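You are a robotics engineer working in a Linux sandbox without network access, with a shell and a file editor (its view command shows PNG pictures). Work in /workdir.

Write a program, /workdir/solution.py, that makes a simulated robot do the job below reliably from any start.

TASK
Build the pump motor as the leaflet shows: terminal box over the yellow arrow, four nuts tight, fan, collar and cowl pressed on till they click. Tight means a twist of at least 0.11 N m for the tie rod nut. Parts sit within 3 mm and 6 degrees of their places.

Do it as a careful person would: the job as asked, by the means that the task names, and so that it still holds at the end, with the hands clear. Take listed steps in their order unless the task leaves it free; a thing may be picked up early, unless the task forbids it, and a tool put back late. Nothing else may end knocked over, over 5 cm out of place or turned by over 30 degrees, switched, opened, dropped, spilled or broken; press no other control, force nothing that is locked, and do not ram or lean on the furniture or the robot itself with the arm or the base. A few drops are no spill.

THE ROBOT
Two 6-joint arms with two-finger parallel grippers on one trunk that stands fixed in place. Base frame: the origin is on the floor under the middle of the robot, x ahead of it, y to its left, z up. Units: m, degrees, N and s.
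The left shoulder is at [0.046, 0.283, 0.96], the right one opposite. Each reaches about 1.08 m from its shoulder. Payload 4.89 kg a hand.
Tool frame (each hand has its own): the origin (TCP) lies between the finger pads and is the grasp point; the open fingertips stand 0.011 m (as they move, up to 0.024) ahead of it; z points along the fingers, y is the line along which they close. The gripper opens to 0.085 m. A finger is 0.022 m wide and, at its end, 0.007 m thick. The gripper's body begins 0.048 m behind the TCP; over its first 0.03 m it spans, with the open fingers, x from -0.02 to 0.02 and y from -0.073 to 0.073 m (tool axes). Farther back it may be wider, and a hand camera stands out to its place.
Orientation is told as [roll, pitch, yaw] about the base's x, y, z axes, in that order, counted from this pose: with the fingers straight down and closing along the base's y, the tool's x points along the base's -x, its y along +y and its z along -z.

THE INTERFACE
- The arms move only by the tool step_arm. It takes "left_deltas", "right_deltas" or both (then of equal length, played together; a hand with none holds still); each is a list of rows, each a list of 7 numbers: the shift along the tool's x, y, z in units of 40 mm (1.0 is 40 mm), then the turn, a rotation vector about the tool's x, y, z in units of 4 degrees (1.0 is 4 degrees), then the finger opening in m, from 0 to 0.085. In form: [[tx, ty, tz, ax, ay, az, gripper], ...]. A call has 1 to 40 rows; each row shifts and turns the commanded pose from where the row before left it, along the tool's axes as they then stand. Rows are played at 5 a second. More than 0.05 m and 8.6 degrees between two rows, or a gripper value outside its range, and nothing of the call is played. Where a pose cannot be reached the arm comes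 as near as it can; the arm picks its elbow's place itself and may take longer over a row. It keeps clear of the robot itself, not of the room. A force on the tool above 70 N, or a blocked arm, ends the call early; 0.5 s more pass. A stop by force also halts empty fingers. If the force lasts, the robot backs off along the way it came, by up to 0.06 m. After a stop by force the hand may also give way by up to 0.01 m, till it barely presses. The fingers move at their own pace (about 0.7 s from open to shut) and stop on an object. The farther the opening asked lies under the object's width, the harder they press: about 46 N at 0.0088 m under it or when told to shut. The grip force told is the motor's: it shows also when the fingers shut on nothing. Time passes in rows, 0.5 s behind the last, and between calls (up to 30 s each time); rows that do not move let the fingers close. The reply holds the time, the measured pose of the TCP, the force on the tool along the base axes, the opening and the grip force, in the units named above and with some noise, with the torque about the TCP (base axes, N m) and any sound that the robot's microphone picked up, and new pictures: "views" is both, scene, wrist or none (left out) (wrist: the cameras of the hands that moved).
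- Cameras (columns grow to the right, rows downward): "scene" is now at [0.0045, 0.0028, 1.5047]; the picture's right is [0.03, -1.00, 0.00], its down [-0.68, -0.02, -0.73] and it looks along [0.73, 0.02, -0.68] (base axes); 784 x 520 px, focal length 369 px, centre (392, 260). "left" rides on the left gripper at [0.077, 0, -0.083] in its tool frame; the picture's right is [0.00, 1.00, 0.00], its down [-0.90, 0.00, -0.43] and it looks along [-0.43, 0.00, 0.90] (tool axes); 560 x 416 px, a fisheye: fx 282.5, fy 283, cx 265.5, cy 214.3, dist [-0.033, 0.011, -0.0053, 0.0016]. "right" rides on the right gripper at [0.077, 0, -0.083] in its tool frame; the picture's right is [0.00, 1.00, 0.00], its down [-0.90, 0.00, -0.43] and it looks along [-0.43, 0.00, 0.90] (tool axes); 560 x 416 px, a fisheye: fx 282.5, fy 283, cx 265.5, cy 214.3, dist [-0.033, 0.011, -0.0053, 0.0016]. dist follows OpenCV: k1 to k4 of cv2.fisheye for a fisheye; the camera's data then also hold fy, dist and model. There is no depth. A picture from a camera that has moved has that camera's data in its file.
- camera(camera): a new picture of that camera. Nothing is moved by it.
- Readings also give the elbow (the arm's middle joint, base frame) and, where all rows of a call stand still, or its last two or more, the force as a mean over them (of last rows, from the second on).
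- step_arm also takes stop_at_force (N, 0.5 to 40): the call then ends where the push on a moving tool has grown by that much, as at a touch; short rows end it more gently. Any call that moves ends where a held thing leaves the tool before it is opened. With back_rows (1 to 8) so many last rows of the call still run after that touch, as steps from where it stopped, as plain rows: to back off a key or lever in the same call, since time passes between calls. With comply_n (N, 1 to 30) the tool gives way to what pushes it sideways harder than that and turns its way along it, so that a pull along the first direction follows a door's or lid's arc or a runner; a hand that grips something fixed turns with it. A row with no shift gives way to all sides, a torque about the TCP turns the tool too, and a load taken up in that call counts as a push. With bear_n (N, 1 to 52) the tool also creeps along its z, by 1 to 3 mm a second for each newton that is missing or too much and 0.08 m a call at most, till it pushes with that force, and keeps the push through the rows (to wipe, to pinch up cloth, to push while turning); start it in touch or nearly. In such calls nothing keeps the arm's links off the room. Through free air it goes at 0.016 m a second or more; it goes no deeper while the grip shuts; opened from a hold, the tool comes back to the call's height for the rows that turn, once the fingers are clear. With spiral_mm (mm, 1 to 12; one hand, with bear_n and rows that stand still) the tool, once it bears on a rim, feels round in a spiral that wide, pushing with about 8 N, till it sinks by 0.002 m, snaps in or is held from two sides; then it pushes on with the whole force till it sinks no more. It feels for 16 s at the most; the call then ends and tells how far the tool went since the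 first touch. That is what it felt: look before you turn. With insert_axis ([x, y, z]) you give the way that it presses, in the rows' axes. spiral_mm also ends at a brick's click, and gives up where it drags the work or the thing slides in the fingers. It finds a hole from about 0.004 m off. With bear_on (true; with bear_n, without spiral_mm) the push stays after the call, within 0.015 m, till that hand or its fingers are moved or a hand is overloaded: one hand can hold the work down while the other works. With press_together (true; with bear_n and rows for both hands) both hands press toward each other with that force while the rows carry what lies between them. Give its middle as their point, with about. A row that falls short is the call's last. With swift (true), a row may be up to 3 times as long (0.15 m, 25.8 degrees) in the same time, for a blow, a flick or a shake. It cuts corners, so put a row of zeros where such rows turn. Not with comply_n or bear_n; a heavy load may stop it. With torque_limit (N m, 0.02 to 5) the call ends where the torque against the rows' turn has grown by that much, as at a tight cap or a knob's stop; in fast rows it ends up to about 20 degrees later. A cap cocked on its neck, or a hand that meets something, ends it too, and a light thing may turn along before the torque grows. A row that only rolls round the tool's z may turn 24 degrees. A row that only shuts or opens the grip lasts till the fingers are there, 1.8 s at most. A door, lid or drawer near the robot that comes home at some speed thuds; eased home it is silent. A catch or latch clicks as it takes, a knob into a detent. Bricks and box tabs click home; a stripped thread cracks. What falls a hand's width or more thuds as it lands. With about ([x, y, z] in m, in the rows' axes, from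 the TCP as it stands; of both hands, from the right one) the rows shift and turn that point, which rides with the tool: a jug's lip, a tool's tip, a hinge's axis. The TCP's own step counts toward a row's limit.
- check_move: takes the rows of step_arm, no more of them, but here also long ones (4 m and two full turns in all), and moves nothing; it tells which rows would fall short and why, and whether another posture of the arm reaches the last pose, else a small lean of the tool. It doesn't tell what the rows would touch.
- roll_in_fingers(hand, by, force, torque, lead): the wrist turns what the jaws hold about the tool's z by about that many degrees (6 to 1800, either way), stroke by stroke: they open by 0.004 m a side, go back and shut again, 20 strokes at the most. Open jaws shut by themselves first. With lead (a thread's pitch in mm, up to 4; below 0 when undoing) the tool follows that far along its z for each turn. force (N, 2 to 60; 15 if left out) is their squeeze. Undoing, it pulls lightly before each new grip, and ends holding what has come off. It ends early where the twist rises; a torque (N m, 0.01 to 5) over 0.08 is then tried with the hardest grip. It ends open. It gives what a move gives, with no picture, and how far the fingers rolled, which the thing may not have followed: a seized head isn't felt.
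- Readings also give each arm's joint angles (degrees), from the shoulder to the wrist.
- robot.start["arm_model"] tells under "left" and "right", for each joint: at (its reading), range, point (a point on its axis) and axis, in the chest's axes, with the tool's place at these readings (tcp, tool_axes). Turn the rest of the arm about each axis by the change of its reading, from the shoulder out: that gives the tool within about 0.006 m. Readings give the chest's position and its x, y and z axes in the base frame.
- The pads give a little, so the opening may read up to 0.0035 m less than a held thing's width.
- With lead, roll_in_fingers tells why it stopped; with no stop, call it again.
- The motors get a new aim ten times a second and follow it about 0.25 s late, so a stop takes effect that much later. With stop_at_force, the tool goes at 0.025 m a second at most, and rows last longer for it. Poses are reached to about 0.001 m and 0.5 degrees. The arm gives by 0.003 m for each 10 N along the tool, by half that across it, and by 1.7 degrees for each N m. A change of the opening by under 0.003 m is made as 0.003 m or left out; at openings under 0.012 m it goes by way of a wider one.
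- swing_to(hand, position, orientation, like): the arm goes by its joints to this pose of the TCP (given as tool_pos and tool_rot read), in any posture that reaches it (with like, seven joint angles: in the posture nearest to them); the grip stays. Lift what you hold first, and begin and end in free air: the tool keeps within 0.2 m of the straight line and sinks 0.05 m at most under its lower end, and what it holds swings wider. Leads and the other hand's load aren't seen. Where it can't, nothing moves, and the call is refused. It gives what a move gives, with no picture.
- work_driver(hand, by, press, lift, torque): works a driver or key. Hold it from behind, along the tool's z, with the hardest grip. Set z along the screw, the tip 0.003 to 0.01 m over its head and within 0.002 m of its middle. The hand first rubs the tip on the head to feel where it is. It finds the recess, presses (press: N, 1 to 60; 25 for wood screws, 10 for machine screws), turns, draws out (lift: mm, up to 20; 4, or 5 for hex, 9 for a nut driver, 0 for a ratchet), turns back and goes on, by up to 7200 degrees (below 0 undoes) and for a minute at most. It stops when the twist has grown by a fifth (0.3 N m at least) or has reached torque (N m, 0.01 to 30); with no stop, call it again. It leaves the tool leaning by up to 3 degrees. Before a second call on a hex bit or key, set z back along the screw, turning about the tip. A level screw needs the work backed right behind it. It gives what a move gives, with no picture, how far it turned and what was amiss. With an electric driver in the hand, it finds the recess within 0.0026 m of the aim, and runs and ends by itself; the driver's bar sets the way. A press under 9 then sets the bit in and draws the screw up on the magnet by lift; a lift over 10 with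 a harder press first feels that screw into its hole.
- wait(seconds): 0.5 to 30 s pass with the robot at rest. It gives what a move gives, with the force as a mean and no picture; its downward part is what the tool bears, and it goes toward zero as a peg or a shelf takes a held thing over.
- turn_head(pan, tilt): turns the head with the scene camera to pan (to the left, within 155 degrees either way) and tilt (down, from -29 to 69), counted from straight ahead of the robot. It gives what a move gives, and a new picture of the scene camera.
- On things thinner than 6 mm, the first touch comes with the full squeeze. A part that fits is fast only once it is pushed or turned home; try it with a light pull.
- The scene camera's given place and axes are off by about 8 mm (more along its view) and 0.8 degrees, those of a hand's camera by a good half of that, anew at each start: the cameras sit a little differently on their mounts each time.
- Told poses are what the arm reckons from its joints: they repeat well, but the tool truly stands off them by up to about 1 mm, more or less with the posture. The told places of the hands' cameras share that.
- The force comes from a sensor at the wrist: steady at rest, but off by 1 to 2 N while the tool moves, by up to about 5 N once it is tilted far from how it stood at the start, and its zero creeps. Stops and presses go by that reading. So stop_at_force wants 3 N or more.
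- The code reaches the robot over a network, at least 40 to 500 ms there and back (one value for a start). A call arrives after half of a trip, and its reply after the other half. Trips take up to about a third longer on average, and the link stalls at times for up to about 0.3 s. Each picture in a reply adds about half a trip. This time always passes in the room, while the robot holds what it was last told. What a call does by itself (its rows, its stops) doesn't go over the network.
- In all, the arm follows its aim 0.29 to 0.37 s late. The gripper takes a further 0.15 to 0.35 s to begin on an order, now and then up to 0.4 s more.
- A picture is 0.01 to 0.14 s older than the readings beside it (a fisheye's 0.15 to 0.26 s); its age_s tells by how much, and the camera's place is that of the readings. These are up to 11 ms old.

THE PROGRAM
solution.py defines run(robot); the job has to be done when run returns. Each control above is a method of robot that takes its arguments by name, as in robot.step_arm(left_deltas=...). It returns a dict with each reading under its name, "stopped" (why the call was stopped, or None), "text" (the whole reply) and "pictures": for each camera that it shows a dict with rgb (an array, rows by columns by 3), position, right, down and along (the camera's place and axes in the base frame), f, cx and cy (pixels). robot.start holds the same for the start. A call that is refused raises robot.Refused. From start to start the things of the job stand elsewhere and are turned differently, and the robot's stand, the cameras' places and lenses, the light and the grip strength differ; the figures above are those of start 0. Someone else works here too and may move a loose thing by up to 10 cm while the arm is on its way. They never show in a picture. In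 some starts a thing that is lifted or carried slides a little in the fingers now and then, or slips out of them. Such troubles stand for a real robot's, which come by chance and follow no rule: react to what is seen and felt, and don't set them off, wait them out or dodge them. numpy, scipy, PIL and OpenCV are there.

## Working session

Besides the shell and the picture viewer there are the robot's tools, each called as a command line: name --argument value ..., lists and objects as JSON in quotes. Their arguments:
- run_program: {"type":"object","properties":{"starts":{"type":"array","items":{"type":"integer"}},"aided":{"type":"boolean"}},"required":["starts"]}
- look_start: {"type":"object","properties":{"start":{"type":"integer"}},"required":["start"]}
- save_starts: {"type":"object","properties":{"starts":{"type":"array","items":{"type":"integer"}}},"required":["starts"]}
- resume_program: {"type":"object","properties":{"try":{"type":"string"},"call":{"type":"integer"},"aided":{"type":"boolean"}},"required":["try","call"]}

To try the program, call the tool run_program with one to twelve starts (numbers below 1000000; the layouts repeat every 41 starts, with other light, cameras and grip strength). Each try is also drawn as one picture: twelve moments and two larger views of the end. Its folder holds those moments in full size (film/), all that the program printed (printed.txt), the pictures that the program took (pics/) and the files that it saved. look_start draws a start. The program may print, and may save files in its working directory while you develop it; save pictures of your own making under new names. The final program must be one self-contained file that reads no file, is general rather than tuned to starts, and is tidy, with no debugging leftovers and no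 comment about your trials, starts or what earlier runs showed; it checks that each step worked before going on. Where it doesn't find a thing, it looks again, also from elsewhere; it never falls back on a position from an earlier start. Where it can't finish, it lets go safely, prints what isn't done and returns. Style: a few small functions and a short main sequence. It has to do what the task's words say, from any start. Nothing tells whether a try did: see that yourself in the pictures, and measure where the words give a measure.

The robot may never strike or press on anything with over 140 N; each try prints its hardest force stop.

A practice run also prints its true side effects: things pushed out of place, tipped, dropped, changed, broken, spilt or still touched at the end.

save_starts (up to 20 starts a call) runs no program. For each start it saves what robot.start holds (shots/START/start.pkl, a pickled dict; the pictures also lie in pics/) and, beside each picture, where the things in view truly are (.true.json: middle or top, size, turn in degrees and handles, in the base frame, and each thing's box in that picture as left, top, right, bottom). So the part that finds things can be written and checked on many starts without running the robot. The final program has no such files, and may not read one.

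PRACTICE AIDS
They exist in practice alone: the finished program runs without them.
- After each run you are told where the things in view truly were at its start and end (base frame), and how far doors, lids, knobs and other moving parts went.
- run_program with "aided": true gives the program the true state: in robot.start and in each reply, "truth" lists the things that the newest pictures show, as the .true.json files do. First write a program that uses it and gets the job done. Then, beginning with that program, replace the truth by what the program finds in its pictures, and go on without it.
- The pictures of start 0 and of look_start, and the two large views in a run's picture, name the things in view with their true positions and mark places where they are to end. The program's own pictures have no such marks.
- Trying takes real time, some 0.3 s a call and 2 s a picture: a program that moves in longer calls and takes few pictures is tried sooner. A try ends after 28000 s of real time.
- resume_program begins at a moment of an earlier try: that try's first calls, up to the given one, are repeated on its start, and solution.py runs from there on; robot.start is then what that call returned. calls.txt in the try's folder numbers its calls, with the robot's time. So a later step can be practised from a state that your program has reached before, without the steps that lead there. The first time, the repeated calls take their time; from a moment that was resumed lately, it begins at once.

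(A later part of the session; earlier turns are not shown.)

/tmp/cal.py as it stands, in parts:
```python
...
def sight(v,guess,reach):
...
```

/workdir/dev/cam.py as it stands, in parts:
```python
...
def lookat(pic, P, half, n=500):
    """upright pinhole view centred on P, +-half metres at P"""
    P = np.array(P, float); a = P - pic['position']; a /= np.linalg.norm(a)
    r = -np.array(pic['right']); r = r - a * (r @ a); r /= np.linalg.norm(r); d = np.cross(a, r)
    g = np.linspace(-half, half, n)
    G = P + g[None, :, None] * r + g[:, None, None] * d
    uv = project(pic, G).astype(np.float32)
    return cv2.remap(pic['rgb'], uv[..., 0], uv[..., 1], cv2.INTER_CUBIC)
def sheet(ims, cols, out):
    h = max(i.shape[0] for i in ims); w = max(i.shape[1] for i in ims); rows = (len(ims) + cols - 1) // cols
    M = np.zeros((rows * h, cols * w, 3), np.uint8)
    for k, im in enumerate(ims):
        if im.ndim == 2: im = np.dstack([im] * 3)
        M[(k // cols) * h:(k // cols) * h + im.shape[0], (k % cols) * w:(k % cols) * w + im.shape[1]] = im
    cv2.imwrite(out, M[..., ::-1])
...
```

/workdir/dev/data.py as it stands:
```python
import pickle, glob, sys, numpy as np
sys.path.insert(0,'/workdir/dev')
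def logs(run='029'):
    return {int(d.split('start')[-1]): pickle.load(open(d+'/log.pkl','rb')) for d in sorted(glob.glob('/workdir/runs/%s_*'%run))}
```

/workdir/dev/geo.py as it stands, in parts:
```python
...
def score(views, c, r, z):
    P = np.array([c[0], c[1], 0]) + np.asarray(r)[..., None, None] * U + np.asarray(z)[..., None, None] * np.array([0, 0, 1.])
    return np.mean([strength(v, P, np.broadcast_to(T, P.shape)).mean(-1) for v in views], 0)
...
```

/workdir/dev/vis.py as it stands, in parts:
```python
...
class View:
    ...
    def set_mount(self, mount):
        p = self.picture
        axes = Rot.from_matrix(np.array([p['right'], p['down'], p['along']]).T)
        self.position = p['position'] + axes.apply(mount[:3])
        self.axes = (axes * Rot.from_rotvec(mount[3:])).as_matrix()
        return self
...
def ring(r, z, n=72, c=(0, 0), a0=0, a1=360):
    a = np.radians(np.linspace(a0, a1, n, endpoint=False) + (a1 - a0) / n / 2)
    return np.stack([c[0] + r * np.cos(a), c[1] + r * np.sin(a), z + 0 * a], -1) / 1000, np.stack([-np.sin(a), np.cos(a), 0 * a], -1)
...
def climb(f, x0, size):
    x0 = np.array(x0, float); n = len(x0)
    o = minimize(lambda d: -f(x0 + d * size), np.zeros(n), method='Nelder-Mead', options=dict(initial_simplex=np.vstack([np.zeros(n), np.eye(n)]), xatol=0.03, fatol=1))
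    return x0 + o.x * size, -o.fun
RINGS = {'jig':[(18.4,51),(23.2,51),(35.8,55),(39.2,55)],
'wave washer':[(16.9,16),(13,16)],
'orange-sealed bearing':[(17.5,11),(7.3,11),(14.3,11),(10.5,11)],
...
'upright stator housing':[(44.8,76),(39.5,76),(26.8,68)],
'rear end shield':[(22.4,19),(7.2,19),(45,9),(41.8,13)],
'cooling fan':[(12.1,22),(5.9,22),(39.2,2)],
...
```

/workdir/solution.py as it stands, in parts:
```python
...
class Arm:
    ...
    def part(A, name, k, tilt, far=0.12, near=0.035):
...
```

```bash
cd /workdir; cut -c1-230 runs/027_start0/printed.txt | head -50; python - <<'E'
import sys; sys.path.insert(0,'/workdir/dev')
from data import *; from cam import *
D=logs()
l=[l for l in D[4] if l['tag']=='far fan cowl'][0]
l2=[l for l in D[4] if l['tag']=='near upright stator housing'][0]
print([t for t in l['truth'] if t['name']=='leaflet'])
sheet([lookat(l['pic'],[1.16,-0.25,0.85],0.24,900)],1,'/tmp/m.png')
E
```

```text
cooling fan [886.2, -355.9, 779.7] err [0.1, -0.4, 0.1] [-0.2, -25.3, 10.2] w 0.0241 46.1 F [-1.4, -0.43, 1.11] T [-0.05, -0.19, 0.02] t 1182.6 
above [847.4, 38.7, 963.8] err [0.0, 0.1, 0.1] [-0.1, -25.2, 29.8] w 0.0241 45.6 F [-1.3, -1.0, 0.8] T [0.06, -0.11, 0.02] t 1192.2 
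[([0.85, 0.04, 0.935], -71.0, 0, [0.924, 0.946])]
  STOP stopped in row 22 (right hand): the force on the tool changed by as much as was asked; the commanded pose now lies on the row's line, as far along as the tool got
touch [848.1, 38.6, 927.0] err [0.1, 0.1, 0.2] [0.0, -25.0, 30.0] w 0.0241 46.0 F [-0.85, -0.3, 1.64] T [-0.07, -0.02, -0.02] t 1199.3 
[([0.851, 0.04, 0.898], -71.0, 0, [0.887, 0.91])]
   push [848.1, 38.6, 926.8] err [0.1, 0.1, 2.0] [-0.1, -25.2, 30.1] w 0.0241 46.4 F [-0.93, -0.05, 4.21] T [-0.12, -0.09, -0.03] t 1201.3 
   push [848.1, 38.6, 926.8] err [0.1, 0.1, 4.0] [-0.1, -25.2, 30.1] w 0.0241 46.1 F [-1.18, -0.15, 7.38] T [-0.12, -0.04, -0.02] t 1202.8 
   push [848.1, 38.6, 926.7] err [0.1, 0.1, 5.9] [-0.1, -25.3, 30.1] w 0.0241 46.1 F [-1.43, -0.28, 10.61] T [-0.16, -0.01, -0.03] t 1204.5 
   push [848.0, 38.6, 926.7] err [0.0, 0.1, 7.9] [-0.1, -25.4, 30.1] w 0.0241 45.8 F [-1.65, -0.38, 13.66] T [-0.15, -0.02, -0.02] t 1206.0 
   push [847.9, 38.6, 926.6] err [-0.1, 0.1, 9.8] [-0.1, -25.4, 30.1] w 0.0241 45.5 F [-1.95, -0.4, 16.76] T [-0.17, -0.03, -0.04] t 1207.7 
   push [847.9, 38.7, 926.6] err [-0.1, 0.2, 11.8] [-0.1, -25.6, 30.1] w 0.0241 45.3 F [-2.05, -0.5, 19.8] T [-0.09, -0.03, -0.01] t 1209.3 
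   push [847.9, 38.8, 926.5] err [-0.1, 0.3, 13.7] [-0.2, -25.7, 30.2] w 0.0241 45.9 F [-2.39, -0.7, 22.79] T [-0.12, -0.03, -0.02] t 1210.9 
   push [847.9, 38.8, 926.5] err [-0.1, 0.3, 15.7] [-0.2, -25.8, 30.2] w 0.0241 45.5 F [-2.9, -0.93, 25.73] T [-0.16, -0.05, -0.03] t 1212.5 
   push [847.8, 38.8, 926.4] err [-0.2, 0.3, 17.6] [-0.2, -26.0, 30.2] w 0.0241 45.4 F [-3.34, -1.24, 28.67] T [-0.15, -0.02, -0.02] t 1214.0 
   push [847.8, 38.9, 926.4] err [-0.2, 0.4, 19.6] [-0.2, -26.1, 30.2] w 0.0241 45.7 F [-3.66, -1.45, 31.84] T [-0.1, 0.07, 0.02] t 1215.7 
   push [847.1, 38.9, 925.3] err [-0.9, 0.4, 20.5] [-0.2, -26.2, 30.2] w 0.0241 45.9 F [-4.16, -1.69, 34.43] T [-0.03, -0.12, 0.01] t 1217.2 {'heard': 'snap'}
   push [847.1, 38.9, 925.3] err [-0.9, 0.4, 22.5] [-0.3, -26.3, 30.2] w 0.0241 45.8 F [-4.66, -2.04, 36.4] T [-0.05, -0.15, 0.0] t 1218.8 
   push [847.3, 39.0, 923.9] err [-0.7, 0.5, 23.1] [-0.3, -26.4, 30.2] w 0.0241 45.8 F [-4.37, -2.05, 37.21] T [-0.05, -0.16, 0.01] t 1220.4 
   push [847.3, 38.8, 923.8] err [-0.7, 0.3, 25.0] [-0.1, -26.5, 30.2] w 0.0241 45.2 F [-4.48, -0.66, 39.41] T [0.0, -0.04, 0.01] t 1222.0 
   push [847.3, 38.9, 923.8] err [-0.7, 0.4, 27.0] [-0.2, -26.5, 30.2] w 0.0241 45.6 F [-5.53, -2.23, 42.34] T [-0.01, -0.03, 0.01] t 1223.6 
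   push [847.2, 38.8, 923.7] err [-0.8, 0.3, 28.9] [-0.1, -26.7, 30.2] w 0.0241 45.4 F [-5.58, -1.02, 45.11] T [0.02, -0.06, -0.01] t 1225.2 
   push [847.2, 38.9, 923.7] err [-0.8, 0.4, 30.9] [-0.2, -26.7, 30.2] w 0.0241 45.1 F [-6.66, -2.89, 48.2] T [-0.01, -0.03, 0.0] t 1226.7 
[([0.851, 0.04, 0.897], -71.0, 0, [0.886, 0.908])]
[([0.85, 0.04, 0.897], -70.0, 0, [0.886, 0.908])]
collar [668.9, -320.2, 767.8] err [-0.0, 0.2, 0.1] [0.0, -25.2, 10.1] w 0.0221 45.9 F [-1.2, -0.99, 0.62] T [0.08, -0.13, 0.05] t 1245.7 
above [847.3, 38.9, 951.2] err [-0.0, 0.3, -0.3] [-0.2, -25.1, 30.2] w 0.0221 46.1 F [-1.5, 0.3, 1.2] T [-0.1, -0.13, -0.07] t 1255.3 
[([0.85, 0.039, 0.928], -64.0, 0, [0.924, 0.932])]
  STOP stopped in row 11 (right hand): the force on the tool changed by as much as was asked; the commanded pose now lies on the row's line, as far along as the tool got
touch [847.5, 39.0, 937.1] err [0.0, 0.0, 0.1] [-0.2, -25.1, 30.2] w 0.0221 45.9 F [-1.0, -0.57, 1.59] T [0.08, -0.12, 0.01] t 1260.3 
[([0.85, 0.04, 0.914], -64.0, 0, [0.909, 0.918])]
   push [847.5, 39.0, 937.0] err [0.0, 0.0, 2.0] [-0.2, -25.2, 30.2] w 0.0221 45.9 F [-1.18, -0.66, 3.96] T [0.01, -0.12, -0.02] t 1262.2 
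   push [847.7, 39.1, 936.9] err [0.2, 0.1, 3.9] [0.0, -25.1, 30.1] w 0.0221 45.6 F [-1.29, -0.79, 7.02] T [0.0, -0.12, -0.01] t 1263.9 
   push [847.8, 39.2, 936.8] err [0.3, 0.2, 5.8] [0.0, -25.2, 30.1] w 0.0221 45.8 F [-1.32, -0.82, 9.97] T [0.05, -0.12, 0.0] t 1265.4 
   push [847.7, 39.2, 935.7] err [0.2, 0.2, 6.7] [0.0, -25.2, 30.1] w 0.0221 45.3 F [-2.0, -0.95, 11.34] T [0.03, -0.09, 0.0] t 1267.0 {'heard': 'snap'}
   push [847.7, 39.2, 935.7] err [0.2, 0.2, 8.7] [0.0, -25.3, 30.2] w 0.0221 46.2 F [-2.39, -1.26, 14.07] T [0.02, -0.09, 0.02] t 1268.7 
   push [847.7, 39.2, 935.7] err [0.2, 0.2, 10.7] [-0.1, -25.4, 30.2] w 0.0221 45.6 F [-3.12, -1.66, 16.95] T [0.0, -0.13, 0.01] t 1270.2 
   push [847.6, 39.2, 935.7] err [0.1, 0.2, 12.7] [-0.1, -25.5, 30.2] w 0.0221 46.2 F [-3.76, -1.95, 19.73] T [0.0, -0.09, 0.03] t 1271.8 
   push [847.6, 39.2, 935.7] err [0.1, 0.2, 14.7] [-0.2, -25.6, 30.2] w 0.0221 45.5 F [-4.21, -2.25, 22.54] T [-0.01, -0.12, 0.04] t 1273.4 
   push [847.5, 39.1, 935.6] err [0.0, 0.1, 16.6] [-0.2, -25.7, 30.3] w 0.0221 45.8 F [-4.58, -2.41, 25.54] T [-0.01, -0.17, 0.01] t 1275.0 
   push [847.5, 39.1, 935.6] err [0.0, 0.1, 18.6] [-0.2, -25.9, 30.3] w 0.0221 45.9 F [-4.77, -2.53, 28.52] T [-0.01, -0.16, 0.01] t 1276.7 
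   push [847.4, 39.1, 935.6] err [-0.1, 0.1, 20.6] [-0.2, -26.0, 30.2] w 0.0221 45.6 F [-4.98, -2.71, 31.53] T [0.05, -0.19, 0.01] t 1278.2 
   push [847.4, 39.1, 935.5] err [-0.1, 0.1, 22.5] [-0.2, -26.1, 30.2] w 0.0221 45.4 F [-5.04, -2.76, 33.34] T [0.06, -0.17, 0.01] t 1279.9 
   push [847.6, 39.2, 934.7] err [0.1, 0.2, 23.7] [-0.2, -26.2, 30.2] w 0.0221 45.5 F [-5.26, -2.92, 35.61] T [0.04, -0.16, 0.01] t 1281.4 
   push [847.7, 39.3, 933.2] err [0.2, 0.3, 24.2] [-0.2, -26.2, 30.2] w 0.0221 45.7 F [-5.1, -2.69, 36.31] T [-0.01, -0.15, 0.0] t 1283.1 
   push [847.7, 39.4, 933.0] err [0.2, 0.4, 26.0] [-0.2, -26.3, 30.2] w 0.0221 45.9 F [-5.75, -3.01, 39.3] T [0.02, -0.06, -0.01] t 1284.8 
   push [847.6, 39.3, 932.8] err [0.1, 0.3, 27.8] [-0.2, -26.4, 30.2] w 0.0221 45.1 F [-6.15, -3.18, 42.35] T [0.02, -0.07, -0.01] t 1286.4 
   push [847.7, 39.4, 932.8] err [0.2, 0.4, 29.8] [-0.2, -26.4, 30.2] w 0.0221 45.7 F [-6.27, -3.32, 45.45] T [0.0, -0.06, 0.0] t 1288.0 
   push [847.6, 39.4, 932.8] err [0.1, 0.4, 31.8] [-0.3, -26.6, 30.3] w 0.0221 45.9 F [-6.52, -3.41, 48.62] T [-0.02, -0.08, -0.01] t 1289.5 
[([0.851, 0.04, 0.912], -65.0, 0, [0.908, 0.917])]
[{'name': 'leaflet', 'centre': [1.253, -0.059, 0.873], 'size': [0.42, 0.193, 0.265], 'yaw': -90.0, 'tilt': 0, 'foot_top_z': [0.74, 1.005]}]
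```

```bash
cd /workdir; python - <<'E'
import sys; sys.path.insert(0,'/workdir/dev')
from data import *; from cam import *
D=logs()
st=pickle.load(open('shots/0/start.pkl','rb'))
im=st['pictures']['scene']['rgb'][108:215,403:543]
l=[l for l in D[4] if l['tag']=='cal' and l['side']=='right'][1]
l2=[l for l in D[1] if l['tag']=='far fan cowl'][0]
sheet([cv2.resize(im,None,fx=6,fy=6,interpolation=cv2.INTER_CUBIC),lookat(l2['pic'],[1.2,-0.28,0.85],0.16,700)],2,'/tmp/m.png')
E
ls runs/004_start0/pics | head -20; ls runs/003_start5/pics
```

```text
000_left.json
000_left.png
000_right.json
000_right.png
000_scene.json
000_scene.png
004_right.json
004_right.png
006_right.json
006_right.png
008_right.json
008_right.png
011_right.json
011_right.png
013_right.json
013_right.png
015_right.json
015_right.png
018_right.json
018_right.png
000_left.json
000_left.png
000_right.json
000_right.png
000_scene.json
000_scene.png
```

View /tmp/m.png

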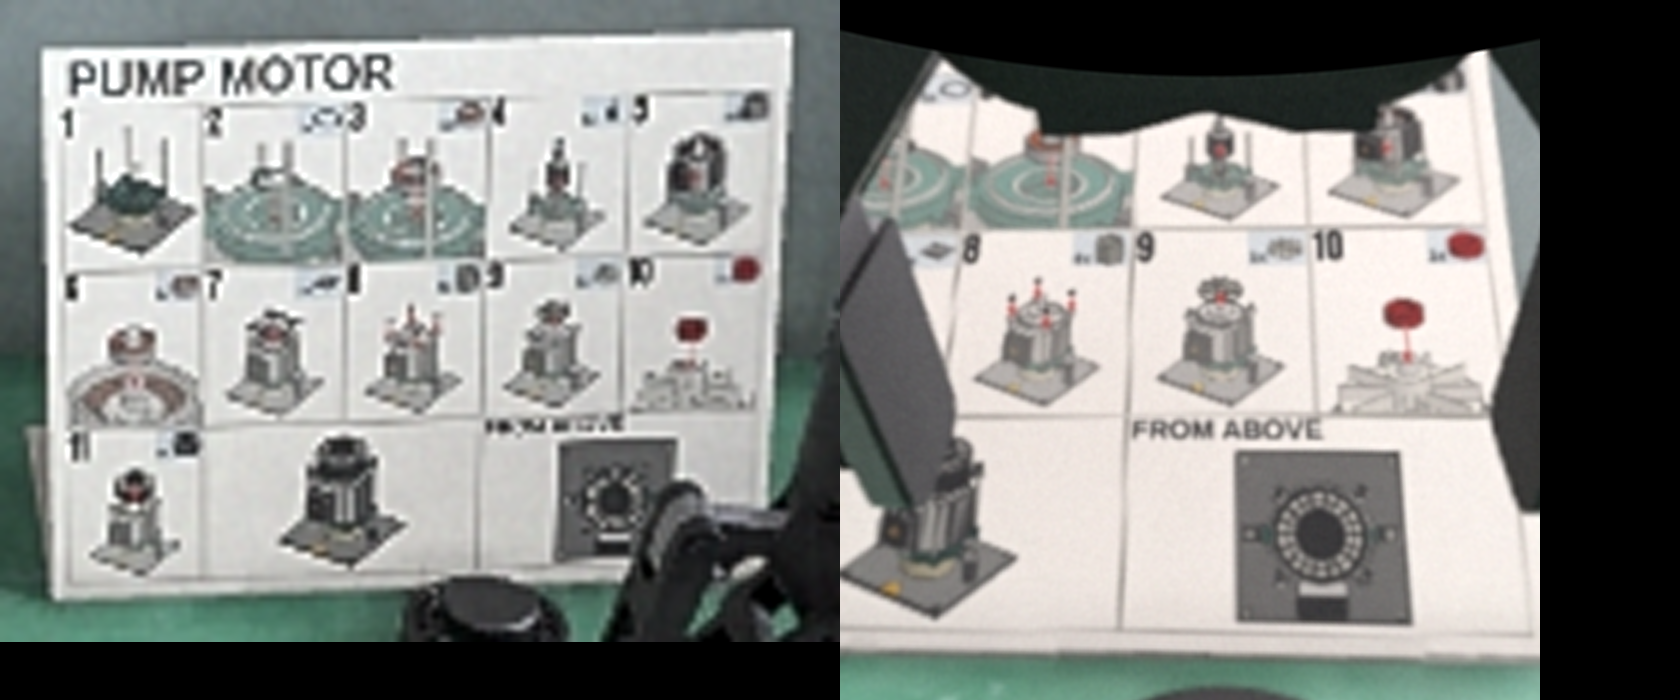

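```bash
cd /workdir; cat > dev/part1.py <<'E'
"""Builds the pump motor on its jig. Lengths are in mm, angles in degrees, forces in N."""
from dataclasses import dataclass, field, replace

import cv2
import numpy as np
from scipy import ndimage, optimize
from scipy.spatial.transform import Rotation

UP = np.array([0., 0., 1.])
BENCH = 740  # rough height of the bench top; each hand measures it anew on the jig


class Failure(Exception):
    """A step could not be done."""


# ---------------------------------------------------------------- shapes of the parts

def turn(yaw):
    return Rotation.from_euler('z', yaw, degrees=True).as_matrix()


def wrap(angle, period=360):
    return (angle + period / 2) % period - period / 2


def circle(radius, height, centre=(0, 0), count=60):
    """Edge samples (point, tangent) on a level circle."""
    turns = turn(np.arange(count) * 360 / count)
    return np.stack([turns[..., 0] * radius + (*centre, height), turns[..., 1]], 1)


def outline(corners, count=8):
    """Edge samples (point, tangent) along a chain of straight edges."""
    corners = np.array(corners, float)
    return np.array([(a + (b - a) * t, (b - a) / np.linalg.norm(b - a))
                     for a, b in zip(corners, corners[1:]) for t in np.linspace(0.12, 0.88, count)])


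@dataclass(eq=False)
class Kind:
    """A part's shape, counted from the middle of its foot."""
    name: str
    rings: list  # (radius, height) of the circles that show from above
    tones: list  # (radius, height, tone) of bands that tell it from parts of like shape
    solids: list  # (x, y, half length, half width, rounding, height) of the room it takes
    marks: list = field(default_factory=list)  # edges that show how it is turned
    period: float = 360  # turn after which the marks repeat
    count: int = 1

    def __post_init__(self):
        self.circles = np.vstack([circle(*ring) for ring in self.rings])
        self.edges = np.vstack([self.circles, *self.marks])
        self.top = UP * max(height for _, height in self.rings)


@dataclass(eq=False)
class Part:
    kind: Kind
    foot: np.ndarray
    yaw: float = 0.


RODS = [np.array([38.9 * x, 38.9 * y, 0]) for x, y in ((1, 1), (-1, -1), (1, -1), (-1, 1))]
JIG = Kind('jig', [(18.4, 51), (23.2, 51), (35.8, 55), (39.2, 55)], [],
           [(0, 0, 80, 80, 0, 7), (0, 0, 0, 0, 45, 55), (0, 0, 9, 76, 0, 50), *[(*rod[:2], 0, 0, 4, 146) for rod in RODS]],
           [outline([(80, 80, 7), (-80, 80, 7), (-80, -80, 7), (80, -80, 7), (80, 80, 7)], 12),
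            outline([(-52, 0, 7), (-78.5, 16, 7), (-78.5, -16, 7), (-52, 0, 7)], 20)])
WASHER = Kind('wave washer', [(16.9, 2), (13, 2)], [(15, 2, 'dark')], [(0, 0, 30, 24, 0, 2)])
BEARING = Kind('bearing', [(17.5, 11), (14.3, 11), (10.5, 11), (7.3, 11)], [(12.4, 11, 'warm')],
               [(0, 0, 0, 0, 17.5, 11)], count=2)
ROTOR = Kind('rotor', [(5.8, 160), (23.4, 98)], [(18, 98, 'pale')], [(0, 0, 0, 0, 26, 100), (0, 0, 0, 0, 8, 160)])
STATOR = Kind('stator housing', [(44.8, 76), (39.5, 76), (26.8, 68)], [(33, 69, 'warm')],
              [(0, 0, 0, 0, 52, 76), (-60, 0, 17, 25, 0, 66)],
              [outline([(-46, 25, 65), (-76.5, 25, 65), (-76.5, -25, 65), (-46, -25, 65)], 16),
               outline([(-60.5, 25, 65), (-60.5, -25, 65)], 16)])
SHIELD = Kind('rear end shield', [(22.4, 19), (7.2, 19), (45, 9), (41.8, 13)], [(15, 19, 'pale')],
              [(0, 0, 0, 0, 60, 19)], [circle(r, 12, rod[:2], 16) for rod in RODS for r in (3.4, 7)], 90)
NUT = Kind('nut', [(2.9, 9), (5.2, 9)], [(1, 9, 'dark'), (4.2, 9, 'pale')], [(0, 0, 0, 0, 6, 9)],
           [outline([turn(a) @ (5.77, 0, 9) for a in range(0, 361, 60)])], 60, count=4)
FAN = Kind('fan', [(12.1, 22), (5.9, 22), (39.2, 2)], [(9, 22, 'pale')], [(0, 0, 0, 0, 39, 12), (0, 0, 0, 0, 12, 22)])
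COLLAR = Kind('collar', [(11, 8), (6, 8)], [(8.5, 8, 'warm')], [(0, 0, 0, 0, 11, 8)])
COWL = Kind('cowl', [(26.1, 50), (45.6, 36)], [(15, 50, 'dark')], [(0, 0, 0, 0, 46, 36), (0, 0, 0, 0, 26, 50)])


# ---------------------------------------------------------------- seeing

def sample(image, pixels):
    rows = pixels.reshape(-1, *pixels.shape[-2:]).astype(np.float32)
    values = cv2.remap(image, rows, None, cv2.INTER_LINEAR, borderMode=cv2.BORDER_REPLICATE)
    return values.reshape(*pixels.shape[:-1], -1)


class View:
    """A hand camera's picture. The mount (shift, turn) corrects the camera's told place."""

    def __init__(self, picture, mount):
        self.picture = picture
        self.image = cv2.GaussianBlur(np.sqrt(picture['rgb'].astype(np.float32)), None, 0.6)
        self.slopes = np.dstack([cv2.Scharr(self.image, -1, *way) / 32 for way in ((1, 0), (0, 1))])
        self.grain = np.median((self.slopes[:250, 100:-100] ** 2).sum(-1))
        self.level = np.median(self.image[:250, 100:-100].mean(-1))
        self.set_mount(mount)

    def set_mount(self, mount):
        axes = Rotation.from_matrix(np.array([self.picture[key] for key in ('right', 'down', 'along')]).T)
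        self.eye = 1000 * np.array(self.picture['position']) + axes.apply(mount[:3])
        self.axes = (axes * Rotation.from_rotvec(mount[3:], degrees=True)).as_matrix()
        return self

    def project(self, points):
        lens, local = self.picture, (points - self.eye) @ self.axes
        off = np.hypot(local[..., 0], local[..., 1]) + 1e-9
        angle = np.arctan2(off, local[..., 2])
        scale = angle * np.polyval([*lens['dist'][::-1], 1], angle ** 2) / off
        return local[..., :2] * scale[..., None] * (lens['f'], lens['fy']) + (lens['cx'], lens['cy'])

    def shows(self, pixels):
        """Which pixels lie inside the lens's circle and clear of the fingers."""
        u, v = pixels[..., 0] - self.picture['cx'], pixels[..., 1] - self.picture['cy']
        return (np.hypot(u, v) < 260) & (pixels[..., 1] > 2) & (v < 45)

    def edge_slopes(self, edges):
        """The picture's slope across and along each edge sample, and whether it is in sight."""
        pixels = self.project(edges[:, 0])
        way = self.project(edges[:, 0] + 0.1 * edges[:, 1]) - pixels
        way /= np.linalg.norm(way, axis=-1, keepdims=True) + 1e-12
        du, dv = np.split(sample(self.slopes, pixels), 2, -1)
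        across = np.linalg.norm(du * way[:, 1:] - dv * way[:, :1], axis=-1)
        along = np.linalg.norm(du * way[:, :1] + dv * way[:, 1:], axis=-1)
        return across, along, self.shows(pixels)

    def tone(self, points):
        red, green, blue = np.median(sample(self.image, self.project(points)), 0)
        if red > 1.06 * green and red > 1.12 * blue:
            return 'warm'
        return 'dark' if (red + green + blue) / 3 < 0.8 * self.level else 'pale'


def placed(edges, foot, yaw):
    return edges @ turn(yaw).T + (foot, np.zeros(3))


def sharpness(views, edges):
    """How strongly the pictures show these edges; it peaks where they lie exactly."""
    slopes = (view.edge_slopes(edges) for view in views)
    return sum(np.mean(np.sqrt(np.maximum(across - along, 0)) * seen) for across, along, seen in slopes)


def likeness(view, part):
    """Up to 1 where the picture shows the part's circles and tones there, whatever the light."""
    across, along, seen = view.edge_slopes(placed(part.kind.circles, part.foot, 0))
    if seen.mean() < 0.5 or any(view.tone(circle(r, h)[:, 0] + part.foot) != tone for r, h, tone in part.kind.tones):
        return 0.
    return np.mean(((across ** 2 - along ** 2) / (across ** 2 + along ** 2 + 6 * view.grain))[seen])


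def climb(score, start, step):
    """The nearest top of a score."""
    corners = np.vstack([np.zeros(len(start)), np.eye(len(start))])
    best = optimize.minimize(lambda x: -score(start + x * step), corners[0], method='Nelder-Mead',
                             options={'initial_simplex': corners, 'xatol': 0.05, 'fatol': 1})
    return start + best.x * step


def fit(views, kind, foot):
    """The part's exact place and turn, from a guess that is good to about a millimetre."""
    foot = climb(lambda at: sharpness(views, placed(kind.circles, at, 0)), foot, 0.6)
    if not kind.marks:
        return Part(kind, foot)
    marks = np.vstack(kind.marks)
    yaw = max(np.arange(0, kind.period, 1.5), key=lambda yaw: sharpness(views, placed(marks, foot, yaw)))
    pose = climb(lambda x: sharpness(views, placed(kind.edges, x[:3], x[3])), np.r_[foot, yaw], 0.4)
    return Part(kind, pose[:3], wrap(pose[3], kind.period))


def ring_votes(view, ring, grid):
    """For each foot on a 1 mm grid, how well the edges round it run along the ring."""
    radius, height = ring
    pixels = view.project(grid + UP * height)
    seen = view.shows(pixels)
    flat = cv2.GaussianBlur(sample(view.image, pixels), None, 0.7)
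    slope = (cv2.Scharr(flat, -1, 0, 1) + 1j * cv2.Scharr(flat, -1, 1, 0)) / 32
    ways = (slope ** 2).sum(-1) * seen / ((np.abs(slope) ** 2).sum(-1) + 6 * view.grain)
    span = np.arange(-int(radius) - 2, int(radius) + 3)
    spokes = span[:, None] + 1j * span
    band = np.maximum(0, 1 - np.abs(np.abs(spokes) - radius))
    kernel = band / band.sum() * np.exp(2j * np.angle(spokes))
    votes = sum(cv2.filter2D(side(ways).astype(np.float32), -1, side(kernel)) for side in (np.real, np.imag))
    return votes, seen / np.linalg.norm(grid - view.eye, axis=-1) ** 4 + 1e-15


def scan(views, kind, middle, reach, number):
    """The likeliest feet of such a part in a level square, the best first, with their votes."""
    span = np.arange(-reach - 50, reach + 51.)
    grid = middle + np.stack(np.meshgrid(span, span, [0], indexing='ij'), -1)[:, :, 0]
    votes, weights = np.array([ring_votes(view, ring, grid) for view in views for ring in kind.rings]).swapaxes(0, 1)
    total = np.average(votes, 0, weights)[50:-50, 50:-50]
    peaks = total == ndimage.maximum_filter(total, 11)
    order = np.argsort(-total[peaks])[:number]
    return list(zip(grid[50:-50, 50:-50][peaks][order], total[peaks][order]))
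E
cat > /tmp/det.py <<'E'
import sys,time; sys.path.insert(0,'/workdir/dev')
from data import *; from part1 import *
D=logs(); CAL={k:np.r_[x[:3]*1000,np.degrees(x[3:6]),x[6:]*1000] for k,x in pickle.load(open('/workdir/dev/cal_jig.pkl','rb')).items()}
NAMES={WASHER:'wave washer',BEARING:'orange-sealed bearing',ROTOR:'motor rotor',SHIELD:'rear end shield',STATOR:'upright stator housing',NUT:'tie rod nut',FAN:'cooling fan',COLLAR:'fan collar',COWL:'fan cowl'}
LIFT={WASHER:14,ROTOR:5}
def truth(ls,kind):
    out=[]
    for l in ls:
        for t in l['truth']:
            if t['name']==NAMES[kind]:
                c=np.array(t['centre'][:2])*1000
                if kind is STATOR: y=np.radians(t['yaw']+90); c=c+11.5*np.array([np.cos(y),np.sin(y)])
                if not any(np.linalg.norm(c-o[:2])<4 for o in out): out.append(np.r_[c,t['foot_top_z'][0]*1000,t['yaw']+(0 if kind is NUT else 90)])
    return out
if __name__=='__main__':
  for kind in NAMES:
    side='left' if kind in (WASHER,BEARING,ROTOR,SHIELD) else 'right'; rows=[]; t0=time.time(); E=[]; E2=[]; L2=[]; G=[]; B=[]
    for s,log in D.items():
        x=CAL[s,side]; ls=[l for l in log if l['side']==side and l['tag']=='survey']; V=[View(l['pic'],x[:6]) for l in ls]; tr=truth(ls,kind)
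        n=0
        for foot,vote in scan(V,kind,np.array([830,260 if side=='left' else -200,x[8]+LIFT.get(kind,0)]),270,kind.count*2+2):
            p=fit(V,kind,foot); lk=sorted(likeness(v,p) for v in V)[::-1]; t=min(tr,key=lambda t:np.linalg.norm(t[:2]-p.foot[:2]))
            if np.linalg.norm(t[:2]-p.foot[:2])<5: n+=1; G.append(lk[:2]); E.append(np.r_[p.foot-t[:3],wrap(p.yaw-t[3],kind.period) if kind.marks else 0])
            else: B.append((round(lk[0],2),round(lk[1],2),s,p.foot.round().tolist()))
        if n!=len(tr): print('  missed',s,n,len(tr))
        for i,l in enumerate(log):
            if l['tag']=='near '+NAMES[kind]:
                V=[View(m['pic'],x[:6]) for m in log[i-1:i+1]]; t=min(truth([l],kind),key=lambda t:np.linalg.norm(t[:2]-l['p'][:2]*1000))
                foot,_=scan(V,kind,np.r_[t[:2]+3,x[8]+LIFT.get(kind,0)],12,1)[0]; p=fit(V,kind,foot)
                E2.append(np.r_[p.foot-t[:3],wrap(p.yaw-t[3],kind.period) if kind.marks else 0]); L2.append([likeness(v,p) for v in V])
    print(kind.name,round((time.time()-t0)/12,1),'s  survey err',np.mean(E,0).round(1),np.std(E,0).round(1),'true min',np.min(G,0).round(2),'false',sorted(B)[::-1][:3])
    print('    close err',np.mean(E2,0).round(1),np.std(E2,0).round(1),'like',np.sort(np.ravel(L2))[:6].round(2),flush=True)
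E
time python /tmp/det.py
```

```text
wave washer 1.0 s  survey err [-0.6 -0.5 -0.6  0. ] [1.2 0.8 1.2 0. ] true min [0. 0.] false [(0.0, 0.0, 37, [789.0, 214.0, 749.0]), (0.0, 0.0, 37, [773.0, 302.0, 750.0]), (0.0, 0.0, 37, [680.0, 38.0, 759.0])]
    close err [-0.5 -0.4 -0.3  0. ] [0.7 0.5 0.7 0. ] like [0.   0.   0.   0.91 0.91 0.91]
bearing 1.8 s  survey err [-0.5 -0.5 -0.6  0. ] [0.9 0.8 0.8 0. ] true min [0.89 0.88] false [(np.float64(0.68), np.float64(0.63), 31, [731.0, 367.0, 743.0]), (np.float64(0.62), 0.0, 37, [731.0, 367.0, 744.0]), (np.float64(0.38), np.float64(0.28), 16, [645.0, 61.0, 743.0])]
    close err [-0.8 -0.6 -0.3  0. ] [0.8 0.4 1.4 0. ] like [0.91 0.93 0.93 0.94 0.94 0.94]
rotor 0.9 s  survey err [-0.7 -0.5 -1.2  0. ] [0.7 0.7 0.6 0. ] true min [0.72 0.46] false [(np.float64(0.58), 0.0, 1, [847.0, 47.0, 740.0]), (np.float64(0.57), 0.0, 4, [838.0, 47.0, 743.0]), (np.float64(0.56), np.float64(0.15), 31, [763.0, 372.0, 743.0])]
    close err [-1.3 -0.9 -0.2  0. ] [0.7 0.5 0.9 0. ] like [0.73 0.74 0.78 0.79 0.8  0.8 ]
rear end shield 2.2 s  survey err [-0.9 -0.7  0.5 -0. ] [1.4 1.  0.9 0.3] true min [0.68 0.4 ] false [(np.float64(0.46), np.float64(0.42), 0, [737.0, 371.0, 734.0]), (np.float64(0.43), np.float64(0.41), 4, [734.0, 368.0, 736.0]), (np.float64(0.42), np.float64(0.4), 16, [735.0, 370.0, 736.0])]
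    close err [-0.9 -0.7  0.5 -0.2] [0.6 0.6 0.7 0.3] like [0.76 0.78 0.81 0.81 0.82 0.83]
stator housing 2.3 s  survey err [ 0.1 -0.1 -0.6 -0.3] [0.8 0.7 0.9 0.7] true min [0.82 0.81] false [(0.0, 0.0, 37, [987.0, -312.0, 742.0]), (0.0, 0.0, 37, [857.0, 48.0, 710.0]), (0.0, 0.0, 37, [849.0, 36.0, 719.0])]
    close err [-0.1  0.6 -0.7 14. ] [ 0.5  0.8  0.9 46.5] like [0.   0.77 0.8  0.82 0.82 0.82]
nut 1.7 s  survey err [-0.2 -0.3  0.2  0.2] [0.8 0.5 0.7 2.4] true min [0. 0.] false [(np.float64(0.82), 0.0, 2, [1015.0, -89.0, 741.0]), (np.float64(0.73), np.float64(0.32), 20, [870.0, -295.0, 743.0]), (np.float64(0.69), 0.0, 20, [859.0, -294.0, 742.0])]
    close err [-0.9  0.3  1.3 -0.1] [1.5 0.5 2.3 1. ] like [0.82 0.83 0.84 0.85 0.87 0.87]
fan 1.4 s  survey err [-0.3 -0.1  0.5  0. ] [0.5 0.6 1.  0. ] true min [0.78 0.7 ] false [(np.float64(0.6), np.float64(0.2), 16, [853.0, 47.0, 741.0]), (np.float64(0.57), np.float64(0.18), 1, [854.0, 50.0, 737.0]), (np.float64(0.56), np.float64(0.25), 37, [852.0, 48.0, 740.0])]
    close err [-1.1  0.5  0.9  0. ] [1.3 1.4 0.9 0. ] like [0.   0.   0.02 0.07 0.68 0.74]
collar 0.9 s  survey err [-0.1 -0.5  0.3  0. ] [0.8 0.5 1.1 0. ] true min [0.9  0.89] false [(0.0, 0.0, 37, [795.0, -173.0, 742.0]), (0.0, 0.0, 37, [727.0, -131.0, 742.0]), (0.0, 0.0, 37, [648.0, -130.0, 742.0])]
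    close err [-0.2  0.3  0.4  0. ] [0.7 0.7 1.  0. ] like [0.92 0.92 0.92 0.93 0.93 0.93]
cowl 1.0 s  survey err [-1.1 -0.3 -0.3  0. ] [1.  0.6 1.5 0. ] true min [0.81 0.  ] false [(np.float64(0.81), np.float64(0.23), 1, [857.0, -109.0, 742.0]), (np.float64(0.74), 0.0, 20, [878.0, -112.0, 740.0]), (np.float64(0.66), np.float64(0.25), 12, [876.0, -143.0, 742.0])]
    close err [-1.1  0.7 -0.3  0. ] [0.5 0.5 0.8 0. ] like [0.72 0.75 0.76 0.76 0.78 0.78]
real	2m38.353s
user	2m33.679s
sys	0m6.174s
```

```bash
cd /workdir; cp /tmp/det.py dev/det.py; cat > /tmp/tone.py <<'E'
import sys; sys.path.insert(0,'/workdir/dev')
from det import *
def col(v,p,r,h): return np.median(sample(v.image,v.project(circle(r,h)[:,0]+p.foot)),0)
probe={WASHER:[(15,2),(10,2),(19.5,2)],BEARING:[(12.4,11),(4,11),(16,11)],ROTOR:[(18,98)],SHIELD:[(15,19),(3,19)],STATOR:[(33,69),(12,69)],NUT:[(1,9),(4.1,9),(12,4)],FAN:[(9,22),(3,22)],COLLAR:[(8.5,8)],COWL:[(15,50)]}
for kind in NAMES:
    side='left' if kind in (WASHER,BEARING,ROTOR,SHIELD) else 'right'; rows=[]
    for s,log in D.items():
        x=CAL[s,side]; ls=[l for l in log if l['side']==side and l['tag']=='survey']; V=[View(l['pic'],x[:6]) for l in ls]
        groups=[(V,t) for t in truth(ls,kind)]
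        for i,l in enumerate(log):
            if l['tag']=='near '+NAMES[kind]: groups.append(([View(m['pic'],x[:6]) for m in log[i-1:i+1]],min(truth([l],kind),key=lambda t:np.linalg.norm(t[:2]-l['p'][:2]*1000))))
        for V,t in groups:
            p=fit(V,kind,t[:3])
            for v in V:
                a,b,seen=v.edge_slopes(placed(kind.circles,p.foot,0))
                if seen.mean()<.6 or np.mean(((a**2-b**2)/(a**2+b**2+6*v.grain))[seen])<.65 or np.linalg.norm(v.eye-p.foot)>380: continue
                c=[col(v,p,*q) for q in probe[kind]]
                rows.append([[k.mean()/v.level,k[0]/k[1],k.mean()/c[0].mean()] for k in c])
    rows=np.array(rows)
    print(kind.name,len(rows))
    for j,q in enumerate(probe[kind]): print('  ',q,'level',np.percentile(rows[:,j,0],[0,5,50,95,100]).round(2),'r/g',np.percentile(rows[:,j,1],[0,5,50,95,100]).round(2),'rel',np.percentile(rows[:,j,2],[0,5,50,95,100]).round(2))
E
time python /tmp/tone.py
```

```text
wave washer 36
   (15, 2) level [0.64 0.67 0.72 0.84 0.88] r/g [1.01 1.01 1.03 1.09 1.1 ] rel [1. 1. 1. 1. 1.]
   (10, 2) level [1.11 1.16 1.22 1.27 1.27] r/g [1.01 1.02 1.03 1.07 1.08] rel [1.36 1.43 1.65 1.89 1.98]
   (19.5, 2) level [1.26 1.27 1.29 1.34 1.36] r/g [1.   1.01 1.02 1.06 1.06] rel [1.45 1.52 1.78 1.98 2.05]
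bearing 80
   (12.4, 11) level [1.01 1.05 1.14 1.19 1.21] r/g [1.09 1.12 1.22 1.37 1.43] rel [1. 1. 1. 1. 1.]
   (4, 11) level [0.34 0.39 0.49 0.64 0.65] r/g [0.86 0.9  1.03 1.15 1.3 ] rel [0.3  0.36 0.44 0.54 0.55]
   (16, 11) level [1.   1.07 1.18 1.28 1.36] r/g [1.   1.01 1.05 1.1  1.13] rel [0.86 0.95 1.05 1.13 1.15]
rotor 45
   (18, 98) level [1.24 1.26 1.29 1.35 1.38] r/g [1.   1.   1.01 1.05 1.06] rel [1. 1. 1. 1. 1.]
rear end shield 36
   (15, 19) level [1.08 1.12 1.22 1.36 1.41] r/g [1.   1.   1.01 1.06 1.07] rel [1. 1. 1. 1. 1.]
   (3, 19) level [0.13 0.15 0.21 0.44 0.57] r/g [0.81 0.87 1.01 1.28 1.38] rel [0.11 0.13 0.17 0.33 0.41]
stator housing 33
   (33, 69) level [0.67 0.71 0.77 0.86 1.  ] r/g [1.21 1.3  1.4  1.43 1.48] rel [1. 1. 1. 1. 1.]
   (12, 69) level [0.21 0.25 0.29 0.39 0.42] r/g [0.81 0.89 1.06 1.15 1.26] rel [0.28 0.34 0.39 0.46 0.49]
nut 126
   (1, 9) level [0.34 0.4  0.57 0.8  0.86] r/g [0.84 0.88 0.97 1.02 1.03] rel [1. 1. 1. 1. 1.]
   (4.1, 9) level [0.93 1.01 1.09 1.15 1.23] r/g [0.93 0.95 0.97 1.   1.01] rel [1.24 1.36 1.87 2.72 3.31]
   (12, 4) level [0.86 0.92 0.97 1.01 1.04] r/g [0.79 0.8  0.83 0.86 0.87] rel [1.11 1.22 1.69 2.4  2.79]
fan 40
   (9, 22) level [1.13 1.16 1.38 1.48 1.52] r/g [0.98 0.99 1.   1.01 1.01] rel [1. 1. 1. 1. 1.]
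   (3, 22) level [0.57 0.64 0.76 0.8  0.82] r/g [0.98 1.01 1.02 1.03 1.04] rel [0.41 0.48 0.56 0.68 0.7 ]
collar 49
   (8.5, 8) level [0.91 0.93 0.97 1.07 1.09] r/g [1.19 1.34 1.61 2.03 2.07] rel [1. 1. 1. 1. 1.]
cowl 27
   (15, 50) level [0.64 0.65 0.68 0.72 0.73] r/g [0.99 0.99 1.02 1.03 1.03] rel [1. 1. 1. 1. 1.]
real	0m20.086s
user	0m19.768s
sys	0m0.440s
```

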